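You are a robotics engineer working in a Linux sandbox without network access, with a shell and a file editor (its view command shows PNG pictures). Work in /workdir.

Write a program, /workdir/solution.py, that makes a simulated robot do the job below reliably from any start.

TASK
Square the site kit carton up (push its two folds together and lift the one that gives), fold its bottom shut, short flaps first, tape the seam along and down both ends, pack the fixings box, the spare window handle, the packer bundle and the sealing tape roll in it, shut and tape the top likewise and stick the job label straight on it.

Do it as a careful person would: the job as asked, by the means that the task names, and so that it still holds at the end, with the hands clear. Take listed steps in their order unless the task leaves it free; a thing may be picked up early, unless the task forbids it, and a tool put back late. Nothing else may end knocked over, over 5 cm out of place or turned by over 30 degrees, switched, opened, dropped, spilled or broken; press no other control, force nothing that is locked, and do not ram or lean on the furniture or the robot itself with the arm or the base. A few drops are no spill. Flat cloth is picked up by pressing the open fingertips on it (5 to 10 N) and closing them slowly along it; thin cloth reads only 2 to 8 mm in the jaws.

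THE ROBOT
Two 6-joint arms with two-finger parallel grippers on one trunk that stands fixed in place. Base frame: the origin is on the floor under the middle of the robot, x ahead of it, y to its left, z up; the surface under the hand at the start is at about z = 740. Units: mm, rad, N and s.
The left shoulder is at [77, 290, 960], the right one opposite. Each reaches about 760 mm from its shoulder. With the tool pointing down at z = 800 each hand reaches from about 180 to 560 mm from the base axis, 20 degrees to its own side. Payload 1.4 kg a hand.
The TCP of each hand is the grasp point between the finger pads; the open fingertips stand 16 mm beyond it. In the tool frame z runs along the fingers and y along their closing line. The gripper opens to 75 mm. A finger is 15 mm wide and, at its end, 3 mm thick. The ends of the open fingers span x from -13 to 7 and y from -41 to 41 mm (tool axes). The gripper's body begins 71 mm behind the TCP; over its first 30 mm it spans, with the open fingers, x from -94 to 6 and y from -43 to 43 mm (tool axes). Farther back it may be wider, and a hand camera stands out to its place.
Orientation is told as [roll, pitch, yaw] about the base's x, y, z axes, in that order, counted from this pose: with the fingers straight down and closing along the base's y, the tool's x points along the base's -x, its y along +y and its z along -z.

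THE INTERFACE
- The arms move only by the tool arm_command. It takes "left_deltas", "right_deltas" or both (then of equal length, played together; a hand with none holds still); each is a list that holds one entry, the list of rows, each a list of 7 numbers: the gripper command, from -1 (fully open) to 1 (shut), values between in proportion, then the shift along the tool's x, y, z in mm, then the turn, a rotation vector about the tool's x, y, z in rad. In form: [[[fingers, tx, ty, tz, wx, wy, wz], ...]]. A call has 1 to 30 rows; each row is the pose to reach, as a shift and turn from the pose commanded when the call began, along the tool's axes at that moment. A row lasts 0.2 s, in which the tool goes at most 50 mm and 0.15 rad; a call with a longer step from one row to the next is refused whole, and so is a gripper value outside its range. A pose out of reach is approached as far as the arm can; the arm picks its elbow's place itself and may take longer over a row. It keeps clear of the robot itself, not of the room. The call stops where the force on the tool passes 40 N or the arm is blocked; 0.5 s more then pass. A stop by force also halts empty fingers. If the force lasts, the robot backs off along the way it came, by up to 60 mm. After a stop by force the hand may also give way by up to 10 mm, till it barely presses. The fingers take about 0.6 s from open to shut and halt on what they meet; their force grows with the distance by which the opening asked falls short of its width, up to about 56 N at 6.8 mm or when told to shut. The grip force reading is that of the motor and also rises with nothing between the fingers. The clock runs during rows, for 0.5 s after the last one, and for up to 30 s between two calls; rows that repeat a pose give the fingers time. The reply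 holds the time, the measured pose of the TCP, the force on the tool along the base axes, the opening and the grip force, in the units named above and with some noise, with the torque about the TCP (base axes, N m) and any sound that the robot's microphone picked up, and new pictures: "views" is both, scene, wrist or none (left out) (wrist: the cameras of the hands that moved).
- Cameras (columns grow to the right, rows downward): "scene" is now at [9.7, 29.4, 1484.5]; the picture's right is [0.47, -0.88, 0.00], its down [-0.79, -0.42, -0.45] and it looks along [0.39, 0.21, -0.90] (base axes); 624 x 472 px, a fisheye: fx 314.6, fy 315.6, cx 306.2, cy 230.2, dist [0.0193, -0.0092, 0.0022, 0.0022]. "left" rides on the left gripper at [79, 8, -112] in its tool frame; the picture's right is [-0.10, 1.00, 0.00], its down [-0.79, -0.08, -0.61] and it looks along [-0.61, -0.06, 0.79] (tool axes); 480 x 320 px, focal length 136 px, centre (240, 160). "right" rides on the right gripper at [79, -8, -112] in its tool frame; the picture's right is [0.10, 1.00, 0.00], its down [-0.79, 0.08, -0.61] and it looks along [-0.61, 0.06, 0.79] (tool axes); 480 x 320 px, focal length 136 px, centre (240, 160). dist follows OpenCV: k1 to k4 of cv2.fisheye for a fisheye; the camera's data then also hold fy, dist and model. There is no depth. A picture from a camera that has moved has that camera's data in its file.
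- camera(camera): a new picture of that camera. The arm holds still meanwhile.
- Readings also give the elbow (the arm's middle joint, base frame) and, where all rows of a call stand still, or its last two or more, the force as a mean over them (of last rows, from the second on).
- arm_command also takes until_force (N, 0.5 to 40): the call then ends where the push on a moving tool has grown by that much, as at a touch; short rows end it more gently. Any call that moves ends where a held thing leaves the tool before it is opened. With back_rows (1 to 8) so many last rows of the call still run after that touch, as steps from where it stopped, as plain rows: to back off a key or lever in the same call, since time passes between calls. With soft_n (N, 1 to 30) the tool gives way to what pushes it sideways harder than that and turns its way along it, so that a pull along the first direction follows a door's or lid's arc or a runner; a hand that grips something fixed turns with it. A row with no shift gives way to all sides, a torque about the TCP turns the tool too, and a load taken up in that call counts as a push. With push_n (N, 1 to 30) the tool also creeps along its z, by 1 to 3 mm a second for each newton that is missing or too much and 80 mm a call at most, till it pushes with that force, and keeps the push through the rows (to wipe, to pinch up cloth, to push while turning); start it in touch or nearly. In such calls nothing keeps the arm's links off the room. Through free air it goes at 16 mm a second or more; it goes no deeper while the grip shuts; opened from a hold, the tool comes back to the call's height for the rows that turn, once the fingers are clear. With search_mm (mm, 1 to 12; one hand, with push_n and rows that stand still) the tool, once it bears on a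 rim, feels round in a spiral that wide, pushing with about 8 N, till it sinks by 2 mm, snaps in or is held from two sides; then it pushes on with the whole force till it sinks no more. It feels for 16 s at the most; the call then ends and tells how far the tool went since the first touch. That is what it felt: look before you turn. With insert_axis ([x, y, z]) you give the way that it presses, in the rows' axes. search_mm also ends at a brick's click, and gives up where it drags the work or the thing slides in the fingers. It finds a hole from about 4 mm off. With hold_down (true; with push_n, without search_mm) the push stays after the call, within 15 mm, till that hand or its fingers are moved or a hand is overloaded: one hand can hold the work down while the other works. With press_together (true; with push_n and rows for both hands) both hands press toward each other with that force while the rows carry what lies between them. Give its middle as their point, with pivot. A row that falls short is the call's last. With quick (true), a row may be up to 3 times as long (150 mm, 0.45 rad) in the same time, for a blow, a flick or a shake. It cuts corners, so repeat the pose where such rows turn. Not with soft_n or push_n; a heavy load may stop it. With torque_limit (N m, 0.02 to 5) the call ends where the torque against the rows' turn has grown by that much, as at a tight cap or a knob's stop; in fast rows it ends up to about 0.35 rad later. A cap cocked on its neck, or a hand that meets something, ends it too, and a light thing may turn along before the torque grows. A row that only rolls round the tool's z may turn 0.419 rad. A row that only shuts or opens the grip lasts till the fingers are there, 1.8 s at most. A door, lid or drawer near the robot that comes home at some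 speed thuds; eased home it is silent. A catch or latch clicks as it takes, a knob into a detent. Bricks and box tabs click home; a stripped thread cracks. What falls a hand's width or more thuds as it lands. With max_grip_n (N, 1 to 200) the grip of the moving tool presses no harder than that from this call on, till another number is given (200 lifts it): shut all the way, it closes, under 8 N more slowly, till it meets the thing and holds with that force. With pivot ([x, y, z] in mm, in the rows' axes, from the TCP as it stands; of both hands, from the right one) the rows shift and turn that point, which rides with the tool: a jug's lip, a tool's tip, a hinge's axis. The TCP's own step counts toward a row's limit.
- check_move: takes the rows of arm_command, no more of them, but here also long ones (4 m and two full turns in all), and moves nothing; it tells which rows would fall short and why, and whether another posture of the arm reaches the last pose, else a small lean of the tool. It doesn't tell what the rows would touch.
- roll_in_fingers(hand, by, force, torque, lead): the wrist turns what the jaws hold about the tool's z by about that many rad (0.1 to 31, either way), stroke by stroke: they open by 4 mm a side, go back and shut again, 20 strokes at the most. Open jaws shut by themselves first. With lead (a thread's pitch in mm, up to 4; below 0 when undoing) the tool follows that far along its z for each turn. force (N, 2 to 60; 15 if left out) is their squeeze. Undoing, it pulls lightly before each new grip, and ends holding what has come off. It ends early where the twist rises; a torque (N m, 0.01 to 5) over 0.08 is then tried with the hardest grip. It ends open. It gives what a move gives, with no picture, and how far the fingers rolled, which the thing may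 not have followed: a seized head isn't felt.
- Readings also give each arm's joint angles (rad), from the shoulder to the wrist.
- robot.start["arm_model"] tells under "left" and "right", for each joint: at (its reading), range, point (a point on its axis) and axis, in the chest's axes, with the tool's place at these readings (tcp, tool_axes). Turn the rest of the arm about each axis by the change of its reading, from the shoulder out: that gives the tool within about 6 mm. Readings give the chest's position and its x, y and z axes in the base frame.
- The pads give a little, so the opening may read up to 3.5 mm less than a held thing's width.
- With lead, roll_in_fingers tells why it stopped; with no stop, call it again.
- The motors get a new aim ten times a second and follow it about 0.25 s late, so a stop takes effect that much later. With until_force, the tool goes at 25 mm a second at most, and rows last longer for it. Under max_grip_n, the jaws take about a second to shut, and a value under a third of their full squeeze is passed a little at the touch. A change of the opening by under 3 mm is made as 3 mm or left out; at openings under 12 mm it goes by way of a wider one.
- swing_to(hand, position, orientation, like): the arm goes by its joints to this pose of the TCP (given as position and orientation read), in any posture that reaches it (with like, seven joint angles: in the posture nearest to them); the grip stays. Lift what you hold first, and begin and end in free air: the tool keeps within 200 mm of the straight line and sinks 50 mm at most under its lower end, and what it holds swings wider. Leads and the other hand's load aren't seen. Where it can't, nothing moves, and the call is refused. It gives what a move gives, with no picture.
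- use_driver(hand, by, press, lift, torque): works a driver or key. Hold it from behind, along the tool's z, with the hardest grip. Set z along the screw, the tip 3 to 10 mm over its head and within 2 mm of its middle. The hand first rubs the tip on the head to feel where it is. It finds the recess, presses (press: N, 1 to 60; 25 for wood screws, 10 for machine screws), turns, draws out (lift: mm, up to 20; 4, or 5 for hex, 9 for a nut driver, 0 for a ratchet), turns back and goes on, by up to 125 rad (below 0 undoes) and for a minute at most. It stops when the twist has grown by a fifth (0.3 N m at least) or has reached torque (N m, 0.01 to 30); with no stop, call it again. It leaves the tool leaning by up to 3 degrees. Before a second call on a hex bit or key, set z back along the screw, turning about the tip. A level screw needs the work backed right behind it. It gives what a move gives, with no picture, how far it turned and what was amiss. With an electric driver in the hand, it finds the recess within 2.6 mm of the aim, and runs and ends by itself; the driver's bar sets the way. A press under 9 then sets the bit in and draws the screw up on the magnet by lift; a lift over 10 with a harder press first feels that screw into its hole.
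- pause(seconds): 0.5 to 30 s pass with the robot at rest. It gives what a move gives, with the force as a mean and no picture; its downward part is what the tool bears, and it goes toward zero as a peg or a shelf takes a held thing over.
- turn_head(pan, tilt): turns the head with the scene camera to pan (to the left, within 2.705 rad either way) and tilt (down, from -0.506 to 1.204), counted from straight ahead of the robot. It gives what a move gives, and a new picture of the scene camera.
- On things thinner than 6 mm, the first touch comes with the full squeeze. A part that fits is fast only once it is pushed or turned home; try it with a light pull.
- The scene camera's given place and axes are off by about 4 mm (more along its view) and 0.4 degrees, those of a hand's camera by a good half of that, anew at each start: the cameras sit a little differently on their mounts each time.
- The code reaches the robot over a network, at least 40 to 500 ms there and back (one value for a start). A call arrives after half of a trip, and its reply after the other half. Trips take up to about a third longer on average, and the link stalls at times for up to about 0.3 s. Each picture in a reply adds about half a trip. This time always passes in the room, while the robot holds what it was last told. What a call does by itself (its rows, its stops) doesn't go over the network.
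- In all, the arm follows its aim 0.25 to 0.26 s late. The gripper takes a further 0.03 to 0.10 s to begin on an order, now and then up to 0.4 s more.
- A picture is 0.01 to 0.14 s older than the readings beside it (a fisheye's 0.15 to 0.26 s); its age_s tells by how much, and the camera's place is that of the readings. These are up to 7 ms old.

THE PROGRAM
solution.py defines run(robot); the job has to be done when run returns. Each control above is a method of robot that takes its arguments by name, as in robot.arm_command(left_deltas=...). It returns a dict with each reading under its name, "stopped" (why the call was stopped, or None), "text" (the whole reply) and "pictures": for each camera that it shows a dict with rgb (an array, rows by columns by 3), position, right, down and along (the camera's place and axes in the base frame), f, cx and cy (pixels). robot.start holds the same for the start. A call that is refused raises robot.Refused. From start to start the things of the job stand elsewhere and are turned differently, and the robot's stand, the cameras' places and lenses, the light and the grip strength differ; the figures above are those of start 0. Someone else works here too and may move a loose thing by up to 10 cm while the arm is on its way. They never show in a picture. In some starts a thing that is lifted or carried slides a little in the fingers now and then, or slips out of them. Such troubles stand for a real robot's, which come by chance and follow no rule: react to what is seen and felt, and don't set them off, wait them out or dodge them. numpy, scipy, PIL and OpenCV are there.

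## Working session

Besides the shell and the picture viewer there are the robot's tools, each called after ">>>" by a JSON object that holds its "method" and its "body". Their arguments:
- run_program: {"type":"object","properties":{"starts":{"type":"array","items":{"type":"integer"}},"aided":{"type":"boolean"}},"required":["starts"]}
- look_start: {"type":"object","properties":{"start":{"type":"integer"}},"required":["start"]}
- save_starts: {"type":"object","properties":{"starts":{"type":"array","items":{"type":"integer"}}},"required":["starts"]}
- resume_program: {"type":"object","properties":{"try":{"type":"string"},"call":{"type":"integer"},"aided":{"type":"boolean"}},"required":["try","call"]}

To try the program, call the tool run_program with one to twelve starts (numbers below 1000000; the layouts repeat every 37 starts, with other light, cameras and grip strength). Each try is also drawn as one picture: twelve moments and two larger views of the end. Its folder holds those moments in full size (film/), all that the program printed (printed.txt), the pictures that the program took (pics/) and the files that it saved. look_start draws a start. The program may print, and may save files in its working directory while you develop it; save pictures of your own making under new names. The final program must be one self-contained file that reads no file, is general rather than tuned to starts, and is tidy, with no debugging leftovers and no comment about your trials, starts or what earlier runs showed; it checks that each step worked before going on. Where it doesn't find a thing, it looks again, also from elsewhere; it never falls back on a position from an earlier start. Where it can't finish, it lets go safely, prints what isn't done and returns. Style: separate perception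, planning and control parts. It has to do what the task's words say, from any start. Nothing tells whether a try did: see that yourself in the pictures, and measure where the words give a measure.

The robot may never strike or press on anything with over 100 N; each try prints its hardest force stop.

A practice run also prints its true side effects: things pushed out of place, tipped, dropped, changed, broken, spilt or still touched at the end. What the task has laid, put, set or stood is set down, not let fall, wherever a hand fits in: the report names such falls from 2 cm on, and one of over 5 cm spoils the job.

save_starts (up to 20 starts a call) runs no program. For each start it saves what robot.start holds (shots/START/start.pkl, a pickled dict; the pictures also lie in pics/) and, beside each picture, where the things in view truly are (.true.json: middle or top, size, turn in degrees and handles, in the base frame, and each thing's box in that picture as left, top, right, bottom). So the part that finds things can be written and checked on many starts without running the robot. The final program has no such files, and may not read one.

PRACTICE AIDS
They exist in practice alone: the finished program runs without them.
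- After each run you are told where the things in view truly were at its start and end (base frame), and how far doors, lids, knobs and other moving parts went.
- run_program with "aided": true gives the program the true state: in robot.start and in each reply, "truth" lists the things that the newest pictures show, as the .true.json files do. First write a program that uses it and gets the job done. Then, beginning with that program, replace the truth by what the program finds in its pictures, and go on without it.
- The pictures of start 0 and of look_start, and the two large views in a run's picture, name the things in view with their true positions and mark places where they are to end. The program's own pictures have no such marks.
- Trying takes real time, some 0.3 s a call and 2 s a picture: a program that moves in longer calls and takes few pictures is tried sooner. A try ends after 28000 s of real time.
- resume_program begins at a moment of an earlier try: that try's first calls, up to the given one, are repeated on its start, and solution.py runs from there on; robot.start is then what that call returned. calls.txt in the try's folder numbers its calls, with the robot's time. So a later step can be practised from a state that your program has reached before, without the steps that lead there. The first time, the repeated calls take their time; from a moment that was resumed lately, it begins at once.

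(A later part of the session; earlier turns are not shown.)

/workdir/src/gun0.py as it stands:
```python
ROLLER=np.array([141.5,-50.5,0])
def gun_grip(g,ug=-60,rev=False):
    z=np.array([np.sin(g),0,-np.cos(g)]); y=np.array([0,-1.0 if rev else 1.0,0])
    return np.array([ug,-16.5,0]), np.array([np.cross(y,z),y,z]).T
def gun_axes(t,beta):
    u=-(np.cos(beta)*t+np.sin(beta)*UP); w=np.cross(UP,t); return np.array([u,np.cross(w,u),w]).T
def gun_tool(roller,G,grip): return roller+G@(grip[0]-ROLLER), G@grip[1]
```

View /workdir/tmp/m.png

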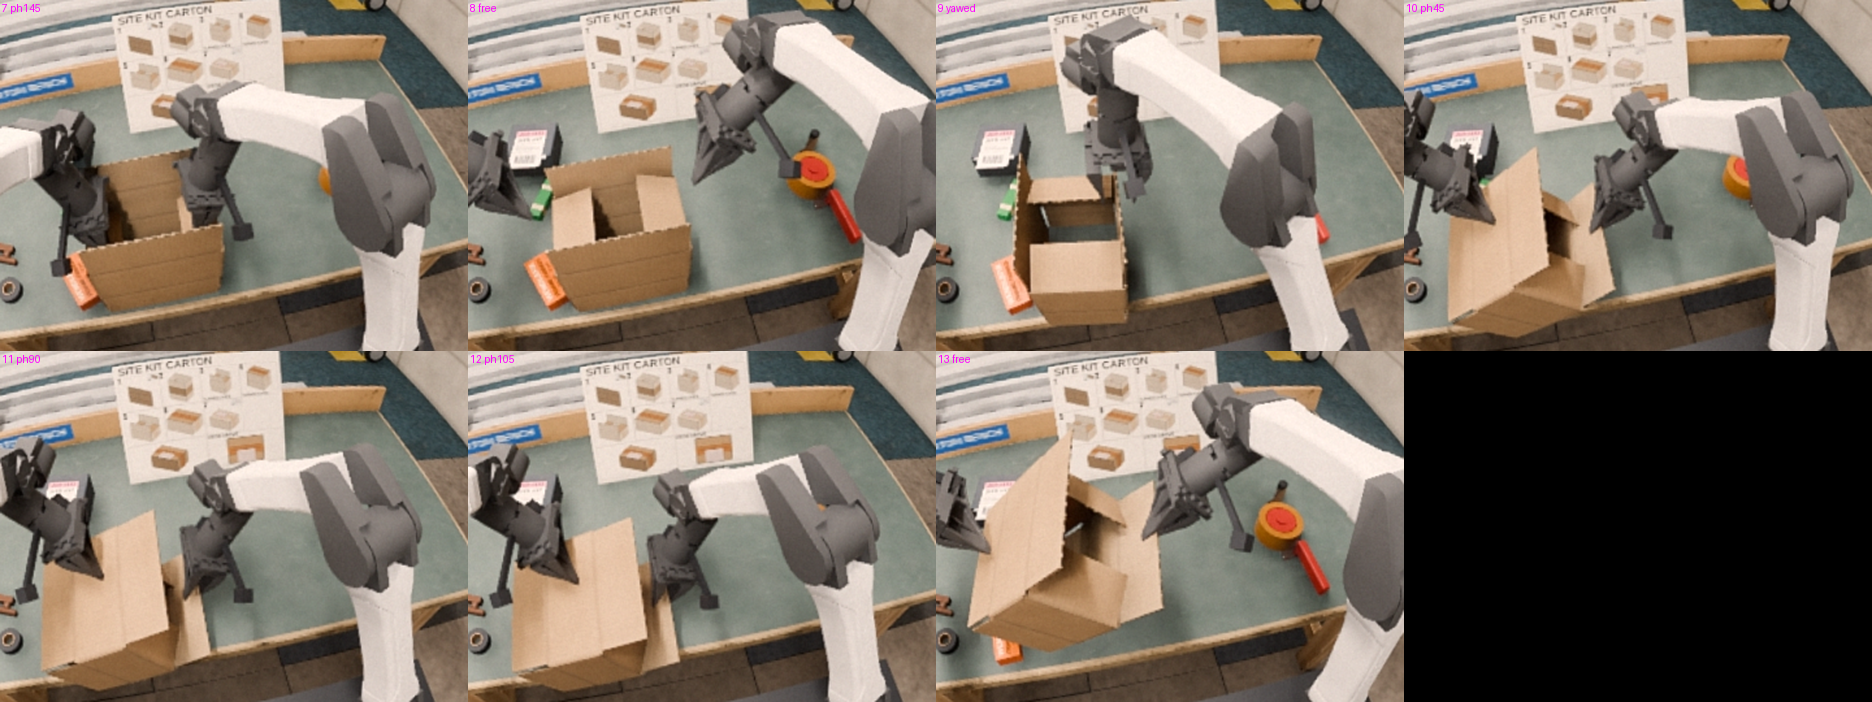

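```bash
cd /workdir; ls; cat mk.sh; cat src/base0.py
```

```text
exp.py
exp_gunpick.py
exp_sq.py
exp_turn.py
mk.sh
mont.py
pics
runs
sheet.py
shots
solution.py
src
start0
tmp
tools_mont.py
tools_tab.py
#!/bin/sh
cat src/kin.py src/base0.py src/gun0.py ${1:-exp.py} > solution.py
import numpy as np, pickle
from scipy.spatial.transform import Rotation as Rot
np.set_printoptions(precision=2, suppress=True, linewidth=160)
R0 = np.diag([-1.0, 1.0, -1.0])
UP=np.array([0,0,1.0])
def unit(v):
    v=np.asarray(v,float); return v/np.linalg.norm(v)
def rpy(o): return Rot.from_euler('xyz', o).as_matrix() @ R0
def to_rpy(R): return Rot.from_matrix(R @ R0.T).as_euler('xyz')
def rv(R): return Rot.from_matrix(R).as_rotvec()
def rot(v): return Rot.from_rotvec(v).as_matrix()
def frame(z, xh):
    z=unit(z); x=unit(np.array(xh,float)-np.dot(xh,z)*z); return np.array([x,np.cross(z,x),z]).T
def framey(z, yh):
    z=unit(z); y=unit(np.array(yh,float)-np.dot(yh,z)*z); return np.array([np.cross(y,z),y,z]).T
rad=np.radians
class Bot:
    def __init__(s, robot):
        s.r=robot; s.last=robot.start; s.log=[]; s.n=0; s.T={}
        s.cmd={h:(np.array(s.last[h+'_position'],float), rpy(s.last[h+'_orientation'])) for h in ('left','right')}
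        s.g={h:1-s.last[h+'_opening']/37.5 for h in ('left','right')}
        s.note(s.last)
    def note(s,r):
        for t in r.get('truth') or []: s.T[t['name'].replace('site kit carton ','')]=t
    def pose(s,h): return np.array(s.last[h+'_position'],float), rpy(s.last[h+'_orientation'])
    def go(s,step=30,astep=0.12,left=None,right=None,hold=0,**kw):
        ways={h:(w if isinstance(w,list) else [w]) for h,w in (('left',left),('right',right)) if w is not None}
        N=max(len(w) for w in ways.values()); cur=dict(s.cmd); seq=[]
        for k in range(N):
            tg={h:w[min(k,len(w)-1)] for h,w in ways.items()}
            n=1
            for h,(p,R) in tg.items():
                n=max(n,int(np.ceil(np.linalg.norm(p-cur[h][0])/step)),int(np.ceil(np.linalg.norm(rv(cur[h][1].T@R))/astep)))
            for i in range(1,n+1):
                seq.append({h:(cur[h][0]+(np.array(p,float)-cur[h][0])*i/n,cur[h][1]@rot(rv(cur[h][1].T@R)*i/n)) for h,(p,R) in tg.items()})
            cur.update(seq[-1])
        seq+=[seq[-1]]*hold
        for h in ways:
            m=min(margin(h,*e[h]) for e in seq)
            if m<0.0: print('   !margin',h,round(m,2),seq[-1][h][0])
        while seq:
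            part,seq=seq[:30],seq[30:]
            a={}
            for h in ways:
                pc,Rc=s.cmd[h]
                a[h+'_deltas']=[[[float(x) for x in (s.g[h],*(Rc.T@(e[h][0]-pc)),*rv(Rc.T@e[h][1]))] for e in part]]
            s.last=s.r.arm_command(**a,**kw); s.n+=1
            s.cmd.update(part[-1])
            for k in s.last:
                if 'out of reach' in k or 'sound' in k or 'hear' in k: print('   NOTE',k,s.last[k])
            if s.last['stopped']:
                print('STOP',s.last['stopped'])
                if 'measured one' in s.last['stopped']:
                    for h in s.cmd: s.cmd[h]=s.pose(h)
                break
        return s.last
    def grip(s,n=3,left=None,right=None,**kw):
        a={}
        for h,w in (('left',left),('right',right)):
            if w is not None:
                s.g[h]=float(np.clip(1-w/37.5,-1,1)); a[h+'_deltas']=[[[s.g[h],0,0,0,0,0,0]]*n]
        s.last=s.r.arm_command(**a,**kw); s.n+=1; return s.last
    def snap(s,c='scene',tag=''):
        r=s.r.camera(camera=c); s.note(r); s.n+=1
        s.log.append(dict(tag=tag,cam=c,pic=r['pictures'][c],truth=r.get('truth'),last={k:v for k,v in s.last.items() if k!='pictures'},cmd=dict(s.cmd)))
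        pickle.dump(s.log,open('log.pkl','wb'))
        o=''
        for t in r.get('truth') or []:
            n=t['name'].replace('site kit carton ','')
            if 'now' in t and (t['now']>0.9 or n=='left wall') and n not in ('back wall','right wall'): o+=' %s=%d'%(''.join(w[0] for w in n.split()),t['now'])
            if n=='inside': o+=' in%s/%d'%(np.array(t['top']),t['yaw'])
        print('#%d %s [%s]%s'%(s.n,tag,c,o))
        return r
    def st(s,tag=''):
        o='#%d %s'%(s.n,tag)
        for h in ('left','right'):
            p,R=s.pose(h); o+=' | %s p%s d%s F%s o%.0f'%(h[0],p.round(),(p-s.cmd[h][0]).round(),np.round(s.last[h+'_force'],0),s.last[h+'_opening'])
        print(o.replace('. ',' ').replace('.]',']').replace('  ',' '), s.last.get('sound',''))
```

```bash
cd /workdir; cat src/kin.py src/gun0.py src/cam.py src/body.py
```

```text
import numpy as np
LIM = np.array([[-2.583, 3.019], [-1.536, 2.059], [0.035, 3.054], [-1.536, 1.536], [0.035, 3.107], [-2.059, 2.059]])
def ik(hand, p, R):
    s = 1.0 if hand == 'left' else -1.0
    x, z = R[:, 0], R[:, 2]
    w = np.asarray(p, float) - 166.3 * z - 44.0 * x - [60.0, 300.0 * s, 960.0]
    az = np.arctan2(w[1], w[0])
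    rad = np.array([np.cos(az), np.sin(az), 0.0]); lat = np.array([-np.sin(az), np.cos(az), 0.0])
    side = np.arcsin(np.clip(z @ lat, -1, 1))
    pitch = np.arctan2(-z[2], z @ rad)
    if pitch < -2: pitch += 2*np.pi
    r = np.hypot(w[0], w[1]) - 20.0 - 74.0 * np.cos(pitch)
    h = w[2] + 74.0 * np.sin(pitch)
    d = np.hypot(r, h); a, b = 264.0, 252.24
    if d >= a + b or d<20: return None
    q2 = np.arctan2(r, h) - np.arccos((a * a + d * d - b * b) / (2 * a * d))
    q3 = np.pi - np.arccos((a * a + b * b - d * d) / (2 * a * b)) + np.arctan2(60, 245)
    q4 = pitch - (q2 + q3 - np.pi / 2)
    x0 = -np.sin(pitch) * rad - np.cos(pitch) * np.array([0, 0, 1.0])
    roll = np.arctan2(np.cross(x0, x) @ z, x0 @ x)
    return np.array([-s * az, q2, q3, q4, np.pi / 2 + s * side, -s * roll])
def margin(hand, p, R):
    q = ik(hand, p, R)
    if q is None: return -9.0
    m=np.minimum(q - LIM[:, 0], LIM[:, 1] - q)
    m[2]=min(m[2],q[2]-0.45)
    return float(m.min())
def fk(hand, q):
    s = 1.0 if hand == 'left' else -1.0
    az = -s * q[0]; up = np.array([0, 0, 1.0])
    rad = np.array([np.cos(az), np.sin(az), 0.0]); lat = np.array([-np.sin(az), np.cos(az), 0.0])
    way = lambda a: np.cos(a) * rad - np.sin(a) * up
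    p1 = np.array([60.0, 300.0 * s, 960.0]); p2 = p1 + 20 * rad
    p3 = p2 + 264 * way(q[1] - np.pi / 2)
    fore = q[1] + q[2] - np.pi / 2
    p4 = p3 + 245 * way(fore) + 60 * way(fore - np.pi / 2)
    pitch = fore + q[3]
    w = p4 + 74 * way(pitch)
    side = s * (q[4] - np.pi / 2)
    z = np.cos(side) * way(pitch) + np.sin(side) * lat
    x0 = way(pitch + np.pi / 2); roll = -s * q[5]
    x = np.cos(roll) * x0 + np.sin(roll) * np.cross(z, x0)
    p = w + 166.3 * z + 44 * x
    P = np.array([p1, p2, p3, p4, w, w]); A = np.array([-s * up, lat, lat, lat, -s * x0, -s * z])
    return p, np.array([x, np.cross(z, x), z]).T, P, A
def jac(hand, q, at=None):
    p, R, P, A = fk(hand, q)
    return np.vstack([np.cross(A, (p if at is None else at) - P).T / 1000, A.T])
KP = np.array([80.0, 80.0, 80.0, 10.0, 10.0, 10.0])
def load(hand, p, R, F, at=None):
    q = ik(hand, p, R)
    q = q + jac(hand, q, at)[:3].T @ np.asarray(F, float) / KP
    return fk(hand, q)[:2]
ROLLER=np.array([141.5,-50.5,0])
def gun_grip(g,ug=-60,rev=False):
    z=np.array([np.sin(g),0,-np.cos(g)]); y=np.array([0,-1.0 if rev else 1.0,0])
    return np.array([ug,-16.5,0]), np.array([np.cross(y,z),y,z]).T
def gun_axes(t,beta):
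    u=-(np.cos(beta)*t+np.sin(beta)*UP); w=np.cross(UP,t); return np.array([u,np.cross(w,u),w]).T
def gun_tool(roller,G,grip): return roller+G@(grip[0]-ROLLER), G@grip[1]
import numpy as np, cv2
class Cam:
    def __init__(s,d):
        s.d=d; s.rgb=d.get('rgb'); s.p=np.array(d['position'],float)
        s.R=np.array([d['right'],d['down'],d['along']],float).T
        s.f=np.array([d['f'],d.get('fy',d['f'])]); s.c=np.array([d['cx'],d['cy']]); s.k=np.array(d['dist']) if d.get('model')=='fisheye' else None
    def proj(s,P):
        q=(np.asarray(P,float)-s.p)@s.R
        if s.k is None: return q[...,:2]/np.maximum(q[...,2:],1e-3)*s.f+s.c
        r=np.maximum(np.linalg.norm(q[...,:2],axis=-1),1e-9); t=np.arctan2(r,q[...,2]); t2=t*t
        td=t*(1+t2*(s.k[0]+t2*(s.k[1]+t2*(s.k[2]+t2*s.k[3]))))
        return q[...,:2]*(td/r)[...,None]*s.f+s.c
    def ray(s,uv):
        m=(np.asarray(uv,float)-s.c)/s.f
        if s.k is None: d=np.concatenate([m,np.ones(m.shape[:-1]+(1,))],-1)
        else:
            td=np.maximum(np.linalg.norm(m,axis=-1),1e-9); t=td.copy()
            for _ in range(6):
                t2=t*t; t=td/(1+t2*(s.k[0]+t2*(s.k[1]+t2*(s.k[2]+t2*s.k[3]))))
            d=np.concatenate([m*(np.sin(t)/td)[...,None],np.cos(t)[...,None]],-1)
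        d=d@s.R.T
        return d/np.linalg.norm(d,axis=-1,keepdims=True)
    def hit(s,uv,z):
        d=s.ray(uv); return s.p+d*((z-s.p[2])/d[...,2:])
    def plane(s,o,ex,ey,xr,yr,res):
        X,Y=np.meshgrid(np.arange(*xr,res),np.arange(*yr,res))
        uv=s.proj(np.array(o)+X[...,None]*np.array(ex)+Y[...,None]*np.array(ey)).astype(np.float32)
        return cv2.remap(s.rgb,uv[...,0],uv[...,1],cv2.INTER_CUBIC)
def grid(im,xr,yr,res,step=20):
    im=im.copy()
    for x in range(int(np.ceil(xr[0]/step))*step,int(xr[1]),step):
        u=int((x-xr[0])/res); o=im.copy(); cv2.line(o,(u,0),(u,im.shape[0]),(255,255,0) if x else (255,0,0),1); im=cv2.addWeighted(o,.35,im,.65,0); cv2.putText(im,str(x),(u+1,10),0,.33,(255,0,255),1)
    for y in range(int(np.ceil(yr[0]/step))*step,int(yr[1]),step):
        u=int((y-yr[0])/res); o=im.copy(); cv2.line(o,(0,u),(im.shape[1],u),(255,255,0) if y else (255,0,0),1); im=cv2.addWeighted(o,.35,im,.65,0); cv2.putText(im,str(y),(1,u-1),0,.33,(255,0,255),1)
    return im
# spheres: (x, y, z, r) in the tool frame
def hand_spheres(opening=0):
    o=opening/2; S=[]
    for s in (1,-1):
        S+=[(-3,s*(o+1),9,7),(-6,s*(o+3),-5,10),(-10,s*(o+6),-22,14),(-20,s*(o+10),-42,21),(-48,s*(o+6),-52,20)]
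        S+=[(x,s*22,-80,28) for x in (-18,-70)]
    S+=[(-44,0,z,32) for z in (-115,-140,-165)]+[(90,0,-120,17),(60,0,-118,8),(35,0,-116,8),(10,0,-114,10)]
    return np.array(S,float)
def arm_spheres(hand,q,opening=0):
    p,R,P,A=fk(hand,q); H=hand_spheres(opening); C=[p+H[:,:3]@R.T]; r=[H[:,3]]
    x0=-A[4]*(1 if hand=='left' else -1); way=unit(P[4]-P[3])
    fore=P[3]-P[2]; f=unit(fore); n=np.cross(f,A[1]); 
    C.append(np.array([P[4]-x0*d+way*e for d,e in ((35,0),(62,0),(62,-35),(35,-60))]+[P[3]])); r.append(np.array([32,32,28,30,40.]))
    C.append(np.array([P[2]+fore*t+n*30*(1-t) for t in np.linspace(0,0.85,7)])); r.append(np.array([58,52,42,36,34,34,34.]))
    C.append(np.array([P[1]+(P[2]-P[1])*t for t in np.linspace(0,0.85,6)])); r.append(np.array([55,45,42,42,45,52.]))
    return np.vstack(C),np.concatenate(r)
GUN=np.array([(u,-16.5,0,17) for u in (-140,-115,-90,-65,-40)]+[(31.5+26*np.cos(a),7+26*np.sin(a),0,33) for a in np.arange(6)*np.pi/3]+[(-15,-5,-10,28),(100,-25,0,28),(125,-40,14,14),(125,-40,-14,14)],float)
def gap(a,b): return (np.linalg.norm(a[0][:,None]-b[0][None],axis=-1)-a[1][:,None]-b[1][None]).min()
def box_gap(a,c,E,half):
    d=np.abs((a[0]-c)@E)-half
    return (np.linalg.norm(np.maximum(d,0),axis=1)+np.minimum(d.max(1),0)-a[1]).min()
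```

```bash
cd /workdir; cat exp_sq.py exp_turn.py exp.py exp_gunpick.py; cat sheet.py
```

```text
TIP=np.array([-3,0,16.])
def square(b,over=143,log=True):
    robot=b.r
    robot.turn_head(pan=-0.2,tilt=1.0)
    b.g['left']=b.g['right']=1
    tp=lambda h:b.pose(h)[0]+b.pose(h)[1]@TIP
    t=b.T['inside']; a=rad(t['yaw']); ex=np.array([np.cos(a),np.sin(a),0]); ey=np.cross(UP,ex)
    o=np.array(t['top'])*[1,1,0]+42*ey+740*UP
    A=o-110*ex; B=o+110*ex; C=B+150*ex
    def L(p,F=0*UP,tL=35):
        RL=framey(-UP*np.cos(rad(tL))+ex*np.sin(rad(tL))+0.1*ey,-ex); return load('left',p-RL@TIP,RL,F,p)
    def Rr(p,F=0*UP,tR=12,s=0,ty=0.1):
        RR=framey(-UP*np.cos(rad(tR))-ex*np.sin(rad(tR))+ty*ey,-ex); return load('right',p-RR@(TIP+[0,0.42*s,-s]),RR,F,p)
    b.go(left=L(A-20*ex+50*UP),right=Rr(C+20*ex+50*UP))
    b.go(left=L(A-18*ex+2*UP,-3*UP),right=Rr(C+18*ex+2*UP,-3*UP),step=8)
    a=A+(tp('left')-A)*UP; c=C+(tp('right')-C)*UP
    b.go(left=L(a+10*ex,3*ex-3*UP),right=Rr(c-10*ex,-3*ex-3*UP),step=4)
    a=tp('left'); c=tp('right')
    b.go(left=L(a,18*ex-4*UP),right=Rr(c,-18*ex),step=5); a=tp('left'); c=tp('right')
    arc=lambda th:c+150*((np.cos(rad(th))-1)*ex+np.sin(rad(th))*UP)
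    def at(th):
        N=np.interp(th,[0,10,30,60,105,145],[18,16,9,6,5,2]); T=np.interp(th,[0,55],[1,4])
        e=np.cos(rad(th))*ex+np.sin(rad(th))*UP; n=np.cos(rad(th))*UP-np.sin(rad(th))*ex
        F=-N*e+T*n
        tl=np.interp(th,[40,90],[35,50]); tr=np.interp(th,[30,100],[12,-25]); s=np.interp(th,[20,70],[0,20])
        l=L(a,-(F@ex)*ex-4*UP,tl) if th<=100 else L(a-(th-100)*4*ex+(th-100)*2.5*UP,tL=50)
        return l,Rr(arc(th),F,tr,s,np.interp(th,[30,100],[0.1,0.4]))
    last=0
    for th in (12,30,60,85,100,115,130,over):
        w=[at(x) for x in np.linspace(last,th,6)]; last=th
        b.go(left=[x[0] for x in w],right=[x[1] for x in w],step=6)
        if log: b.st('th%d'%th); b.snap(tag='th%d'%th)
    b.go(right=[at(x)[1] for x in (130,110)]+[Rr(arc(100)+50*UP+20*ex,tR=0,ty=0.4)],step=10); b.snap(tag='free')
Y=np.array([0,1.0,0]); X=np.array([1.0,0,0])
SG={'left':1,'right':-1}
def tipof(b,h): return b.pose(h)[0]+b.pose(h)[1]@TIP
def both(b,f,ts,**kw): return b.go(left=[f('left',t) for t in ts],right=[f('right',t) for t in ts],**kw)
def quarter(b,c0,e0,c1,e1,z1,F=7):
    def clamp(h,c,e,p,out=0,F=0):
        s=SG[h]; f=np.cross(e,UP); d=np.cos(p)*f-np.sin(p)*UP; R=framey(-s*e+d,e); P=c+s*(113.5+out)*e
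        return load(h,P-R@TIP,R,-s*F*e,P)
    both(b,lambda h,t:clamp(h,c0+t*UP,e0,rad(35),40),[130,0]); b.st('beside')
    both(b,lambda h,t:clamp(h,c0,e0,rad(35),0,F),[0],step=5); b.st('squeeze'); b.snap(tag='squeeze')
    def at(h,t):
        c=c0+(c1-c0)*t; c[2]=np.interp(t,[0,.2,.5,.8,1],[c0[2],880,905,900,z1]); 
        return clamp(h,c,unit(e0+(e1-e0)*t),rad(np.interp(t,[0,0.1,0.9,1],[35,35,125,125])),0,F)
    both(b,at,np.linspace(0,.5,6),step=10,astep=0.06); b.snap(tag='mid')
    both(b,at,np.linspace(.5,1,6),step=10,astep=0.06); b.st('down'); b.snap(tag='down')
    c=c1*[1,1,0]+z1*UP
    both(b,lambda h,t:clamp(h,c,e1,rad(125),25),[0],step=6)
    both(b,lambda h,t:clamp(h,c+t[0]*UP,e1,rad(t[1]),60),[(0,120),(60,80)]); b.snap(tag='free')
def shorts(b,c,e,zh,over=135):
    f=np.cross(e,UP)
    def at(h,phi,r=58,F=0,gap=0):
        s=SG[h]; a=rad(phi); n=np.cos(a)*s*e+np.sin(a)*UP; u=np.cos(a)*UP-np.sin(a)*s*e
        P=c*[1,1,0]+zh*UP+110*s*e+r*u+(5+gap)*n-20*f; tl=rad(np.interp(phi,[0,60,130],[50,35,18]))
        R=framey(-np.cos(tl)*UP-np.sin(tl)*s*e,e); return load(h,P-R@TIP,R,-F*n,P)
    both(b,lambda h,t:at(h,0,gap=25),[0]); b.st('ready')
    last=0
    for ph in (45,90,over):
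        both(b,lambda h,t:at(h,t,F=min(2,t/20)),np.linspace(last,ph,5),step=6); b.st('ph%d'%ph); b.snap(tag='ph%d'%ph); last=ph
    both(b,lambda h,t:at(h,t,gap=5),[110,80,50],step=10); both(b,lambda h,t:at(h,30,r=90,gap=60),[0]); b.snap(tag='free')
def jgo(b,h,p,R,n=10,**kw):
    q0=ik(h,*b.cmd[h]); q1=ik(h,p,R)
    return b.go(**{h:[fk(h,q0+(q1-q0)*k/n)[:2] for k in range(1,n+1)]},**kw)
def dirv(d): return np.array([np.cos(rad(d)),np.sin(rad(d)),0])
def carton(b):
    t=b.T['inside']; return np.array(t['top'])*[1,1,0], t['yaw']+180
def yaw_by_pinch(b,c0,a0,c1,a1,ztop):
    def at(t,up=0):
        c=c0+(c1-c0)*t; e=dirv(a0+(a1-a0)*t); n=np.cross(UP,e)
        R=framey(-UP,-n); return c+77*n+(ztop-12+up)*UP,R
    b.grip(right=45); jgo(b,'right',*at(0,45)); b.go(right=at(0),step=10); b.st('over flap')
    b.grip(right=0,n=5,max_grip_n=20); b.st('pinched')
    b.go(right=[at(t,6) for t in np.linspace(0,1,9)]+[at(1,-3)],step=10,astep=0.07); b.st('yawed')
    b.grip(right=45); b.go(right=at(1,45)); b.snap(tag='yawed')
def longs(b,c,a,zh,over=105,F=5):
    e=dirv(a); m=np.cross(e,UP)
    def at(h,phi,r=56,F=0,gap=0):
        s=SG[h]; a=rad(phi); n=np.cos(a)*s*m+np.sin(a)*UP; u=np.cos(a)*UP-np.sin(a)*s*m
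        P=c+zh*UP+75*s*m+r*u+(5+gap)*n; tl=rad(np.interp(phi,[0,90],[55,40]))
        R=framey(-np.cos(tl)*UP-np.sin(tl)*s*m,m); return load(h,P-R@TIP,R,-F*n,P)
    b.grip(left=0,right=0)
    both(b,lambda h,t:at(h,0,r=t,gap=40),[110,56]); b.st('ready')
    last=0
    for ph,f in ((45,4),(90,F),(over,F+3)):
        both(b,lambda h,t:at(h,t,F=min(f,t/10)),np.linspace(last,ph,5),step=6); b.st('ph%d'%ph); b.snap(tag='ph%d'%ph); last=ph
    both(b,lambda h,t:at(h,t,gap=5),[80,50,25],step=10); both(b,lambda h,t:at(h,20,r=90,gap=70),[0]); b.snap(tag='free')
def run(robot):
    b=Bot(robot); square(b,log=False)
    t=b.T['inside']; a=rad(t['yaw']); ex=np.array([np.cos(a),np.sin(a),0]); ey=np.cross(UP,ex)
    c=np.array(t['top'])+42*ey
    b.go(left=(np.array([380,250,950.]),rpy([-0.5,0,0])),right=(np.array([380,-250,980.]),rpy([0.5,0,0])))
    quarter(b,c,-ex,np.array([390,0,0.]),Y,864)
    c,a=carton(b); shorts(b,c,dirv(a),914,over=145)
    b.go(left=(np.array([330,300,1020.]),rpy([-0.5,0,0])))
    c,a=carton(b); yaw_by_pinch(b,c,a,np.array([400,10,0.]),165,992)
    c,a=carton(b); longs(b,c,a,918)
def yawm(a): return rot([0,0,a])
def pick_gun(b):
    b.r.turn_head(pan=-0.6,tilt=1.0)
    b.go(right=(np.array([300,-330,980.]),rpy([0,0,-0.3])),left=(np.array([300,380,1000.]),rpy([0,0,0.3]))); b.snap()
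    t=b.T['red tape gun']; c=np.array(t['centre']); G=yawm(rad(t['yaw'])); print(c,t['yaw'])
    def tool(c,G,grip,up=0,W=0): return load('right',c+G@grip[0]+up*UP,G@grip[1],W*UP,c+G@[15,0,0]+up*UP)
    g1=gun_grip(rad(25),-65)
    b.go(right=tool(c,G,g1,80)); b.go(right=tool(c,G,g1,-5),step=10); b.grip(right=0,n=4); b.st('gripped')
    c2=c+[-90,10,0]; az=np.arctan2(c2[1]+300-100,c2[0]-60-60)
    G2=yawm(az+rad(82)); print('turn to',np.degrees(az)+82)
    b.go(right=[tool(c,G,g1,0,5),tool(c,G,g1,25,5),tool(c2,G2,g1,25,5),tool(c2,G2,g1,0,5),tool(c2,G2,g1,-5,0)],step=10,astep=0.08); b.st('turned')
    b.grip(right=70); b.go(right=tool(c2,G2,g1,110)); b.snap()
    t=b.T['red tape gun']; c=np.array(t['centre']); G=yawm(rad(t['yaw'])); print(c,t['yaw'])
    g2=gun_grip(0,-52,True); p,R=tool(c,G,g2,110); print(ik('right',p,R))
    q0=ik('right',*b.cmd['right']); q1=ik('right',p,R)
    b.go(right=[fk('right',q0+(q1-q0)*k/8)[:2] for k in range(1,9)]); b.snap('right','rev')
    b.go(right=tool(c,G,g2,-5),step=10); b.grip(right=0,n=4); b.st('gripped'); b.snap('right','held')
    b.go(right=[tool(c,G,g2,0,5),tool(c,G,g2,150,5)],step=15); b.st('lifted')
    return g2
def jgo(b,h,p,R,n=10,**kw):
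    q0=ik(h,*b.cmd[h]); q1=ik(h,p,R)
    return b.go(**{h:[fk(h,q0+(q1-q0)*k/n)[:2] for k in range(1,n+1)]},**kw)
#!/usr/bin/env python3
"""sheet.py run cols scale sel [crop]  -- log.pkl pictures; sel like 0,2,5-8 or tags"""
import sys,pickle,glob
from PIL import Image, ImageDraw
run=sorted(glob.glob('runs/%s*'%sys.argv[1]))[-1] if sys.argv[1]!='last' else sorted(glob.glob('runs/*'))[-1]
L=pickle.load(open(run+'/log.pkl','rb')); cols=int(sys.argv[2]); sc=float(sys.argv[3])
idx=[]
for a in sys.argv[4].split(','):
    if a=='all': idx+=range(len(L))
    elif a.isdigit(): idx.append(int(a))
    elif a[0].isdigit() and '-' in a: x,y=a.split('-'); idx+=range(int(x),min(len(L),int(y)+1))
    else: idx+=[i for i,e in enumerate(L) if e['tag'].startswith(a)]
crop=tuple(map(int,sys.argv[5].split(','))) if len(sys.argv)>5 else (150,60,510,330)
W,H=int((crop[2]-crop[0])*sc),int((crop[3]-crop[1])*sc)
M=Image.new('RGB',(W*min(cols,len(idx)),H*(-(-len(idx)//cols))))
for k,i in enumerate(idx):
    im=Image.fromarray(L[i]['pic']['rgb'])
    if L[i]['cam']=='scene': im=im.crop(crop).resize((W,H),Image.LANCZOS)
    else:
        im=im.crop((60,0,420,int(360*H/W))).rotate(180).resize((W,H),Image.LANCZOS)
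    ImageDraw.Draw(im).text((2,2),'%d %s'%(i,L[i]['tag']),fill=(255,0,255))
    M.paste(im,(k%cols*W,k//cols*H))
M.save('tmp/m.png')
```

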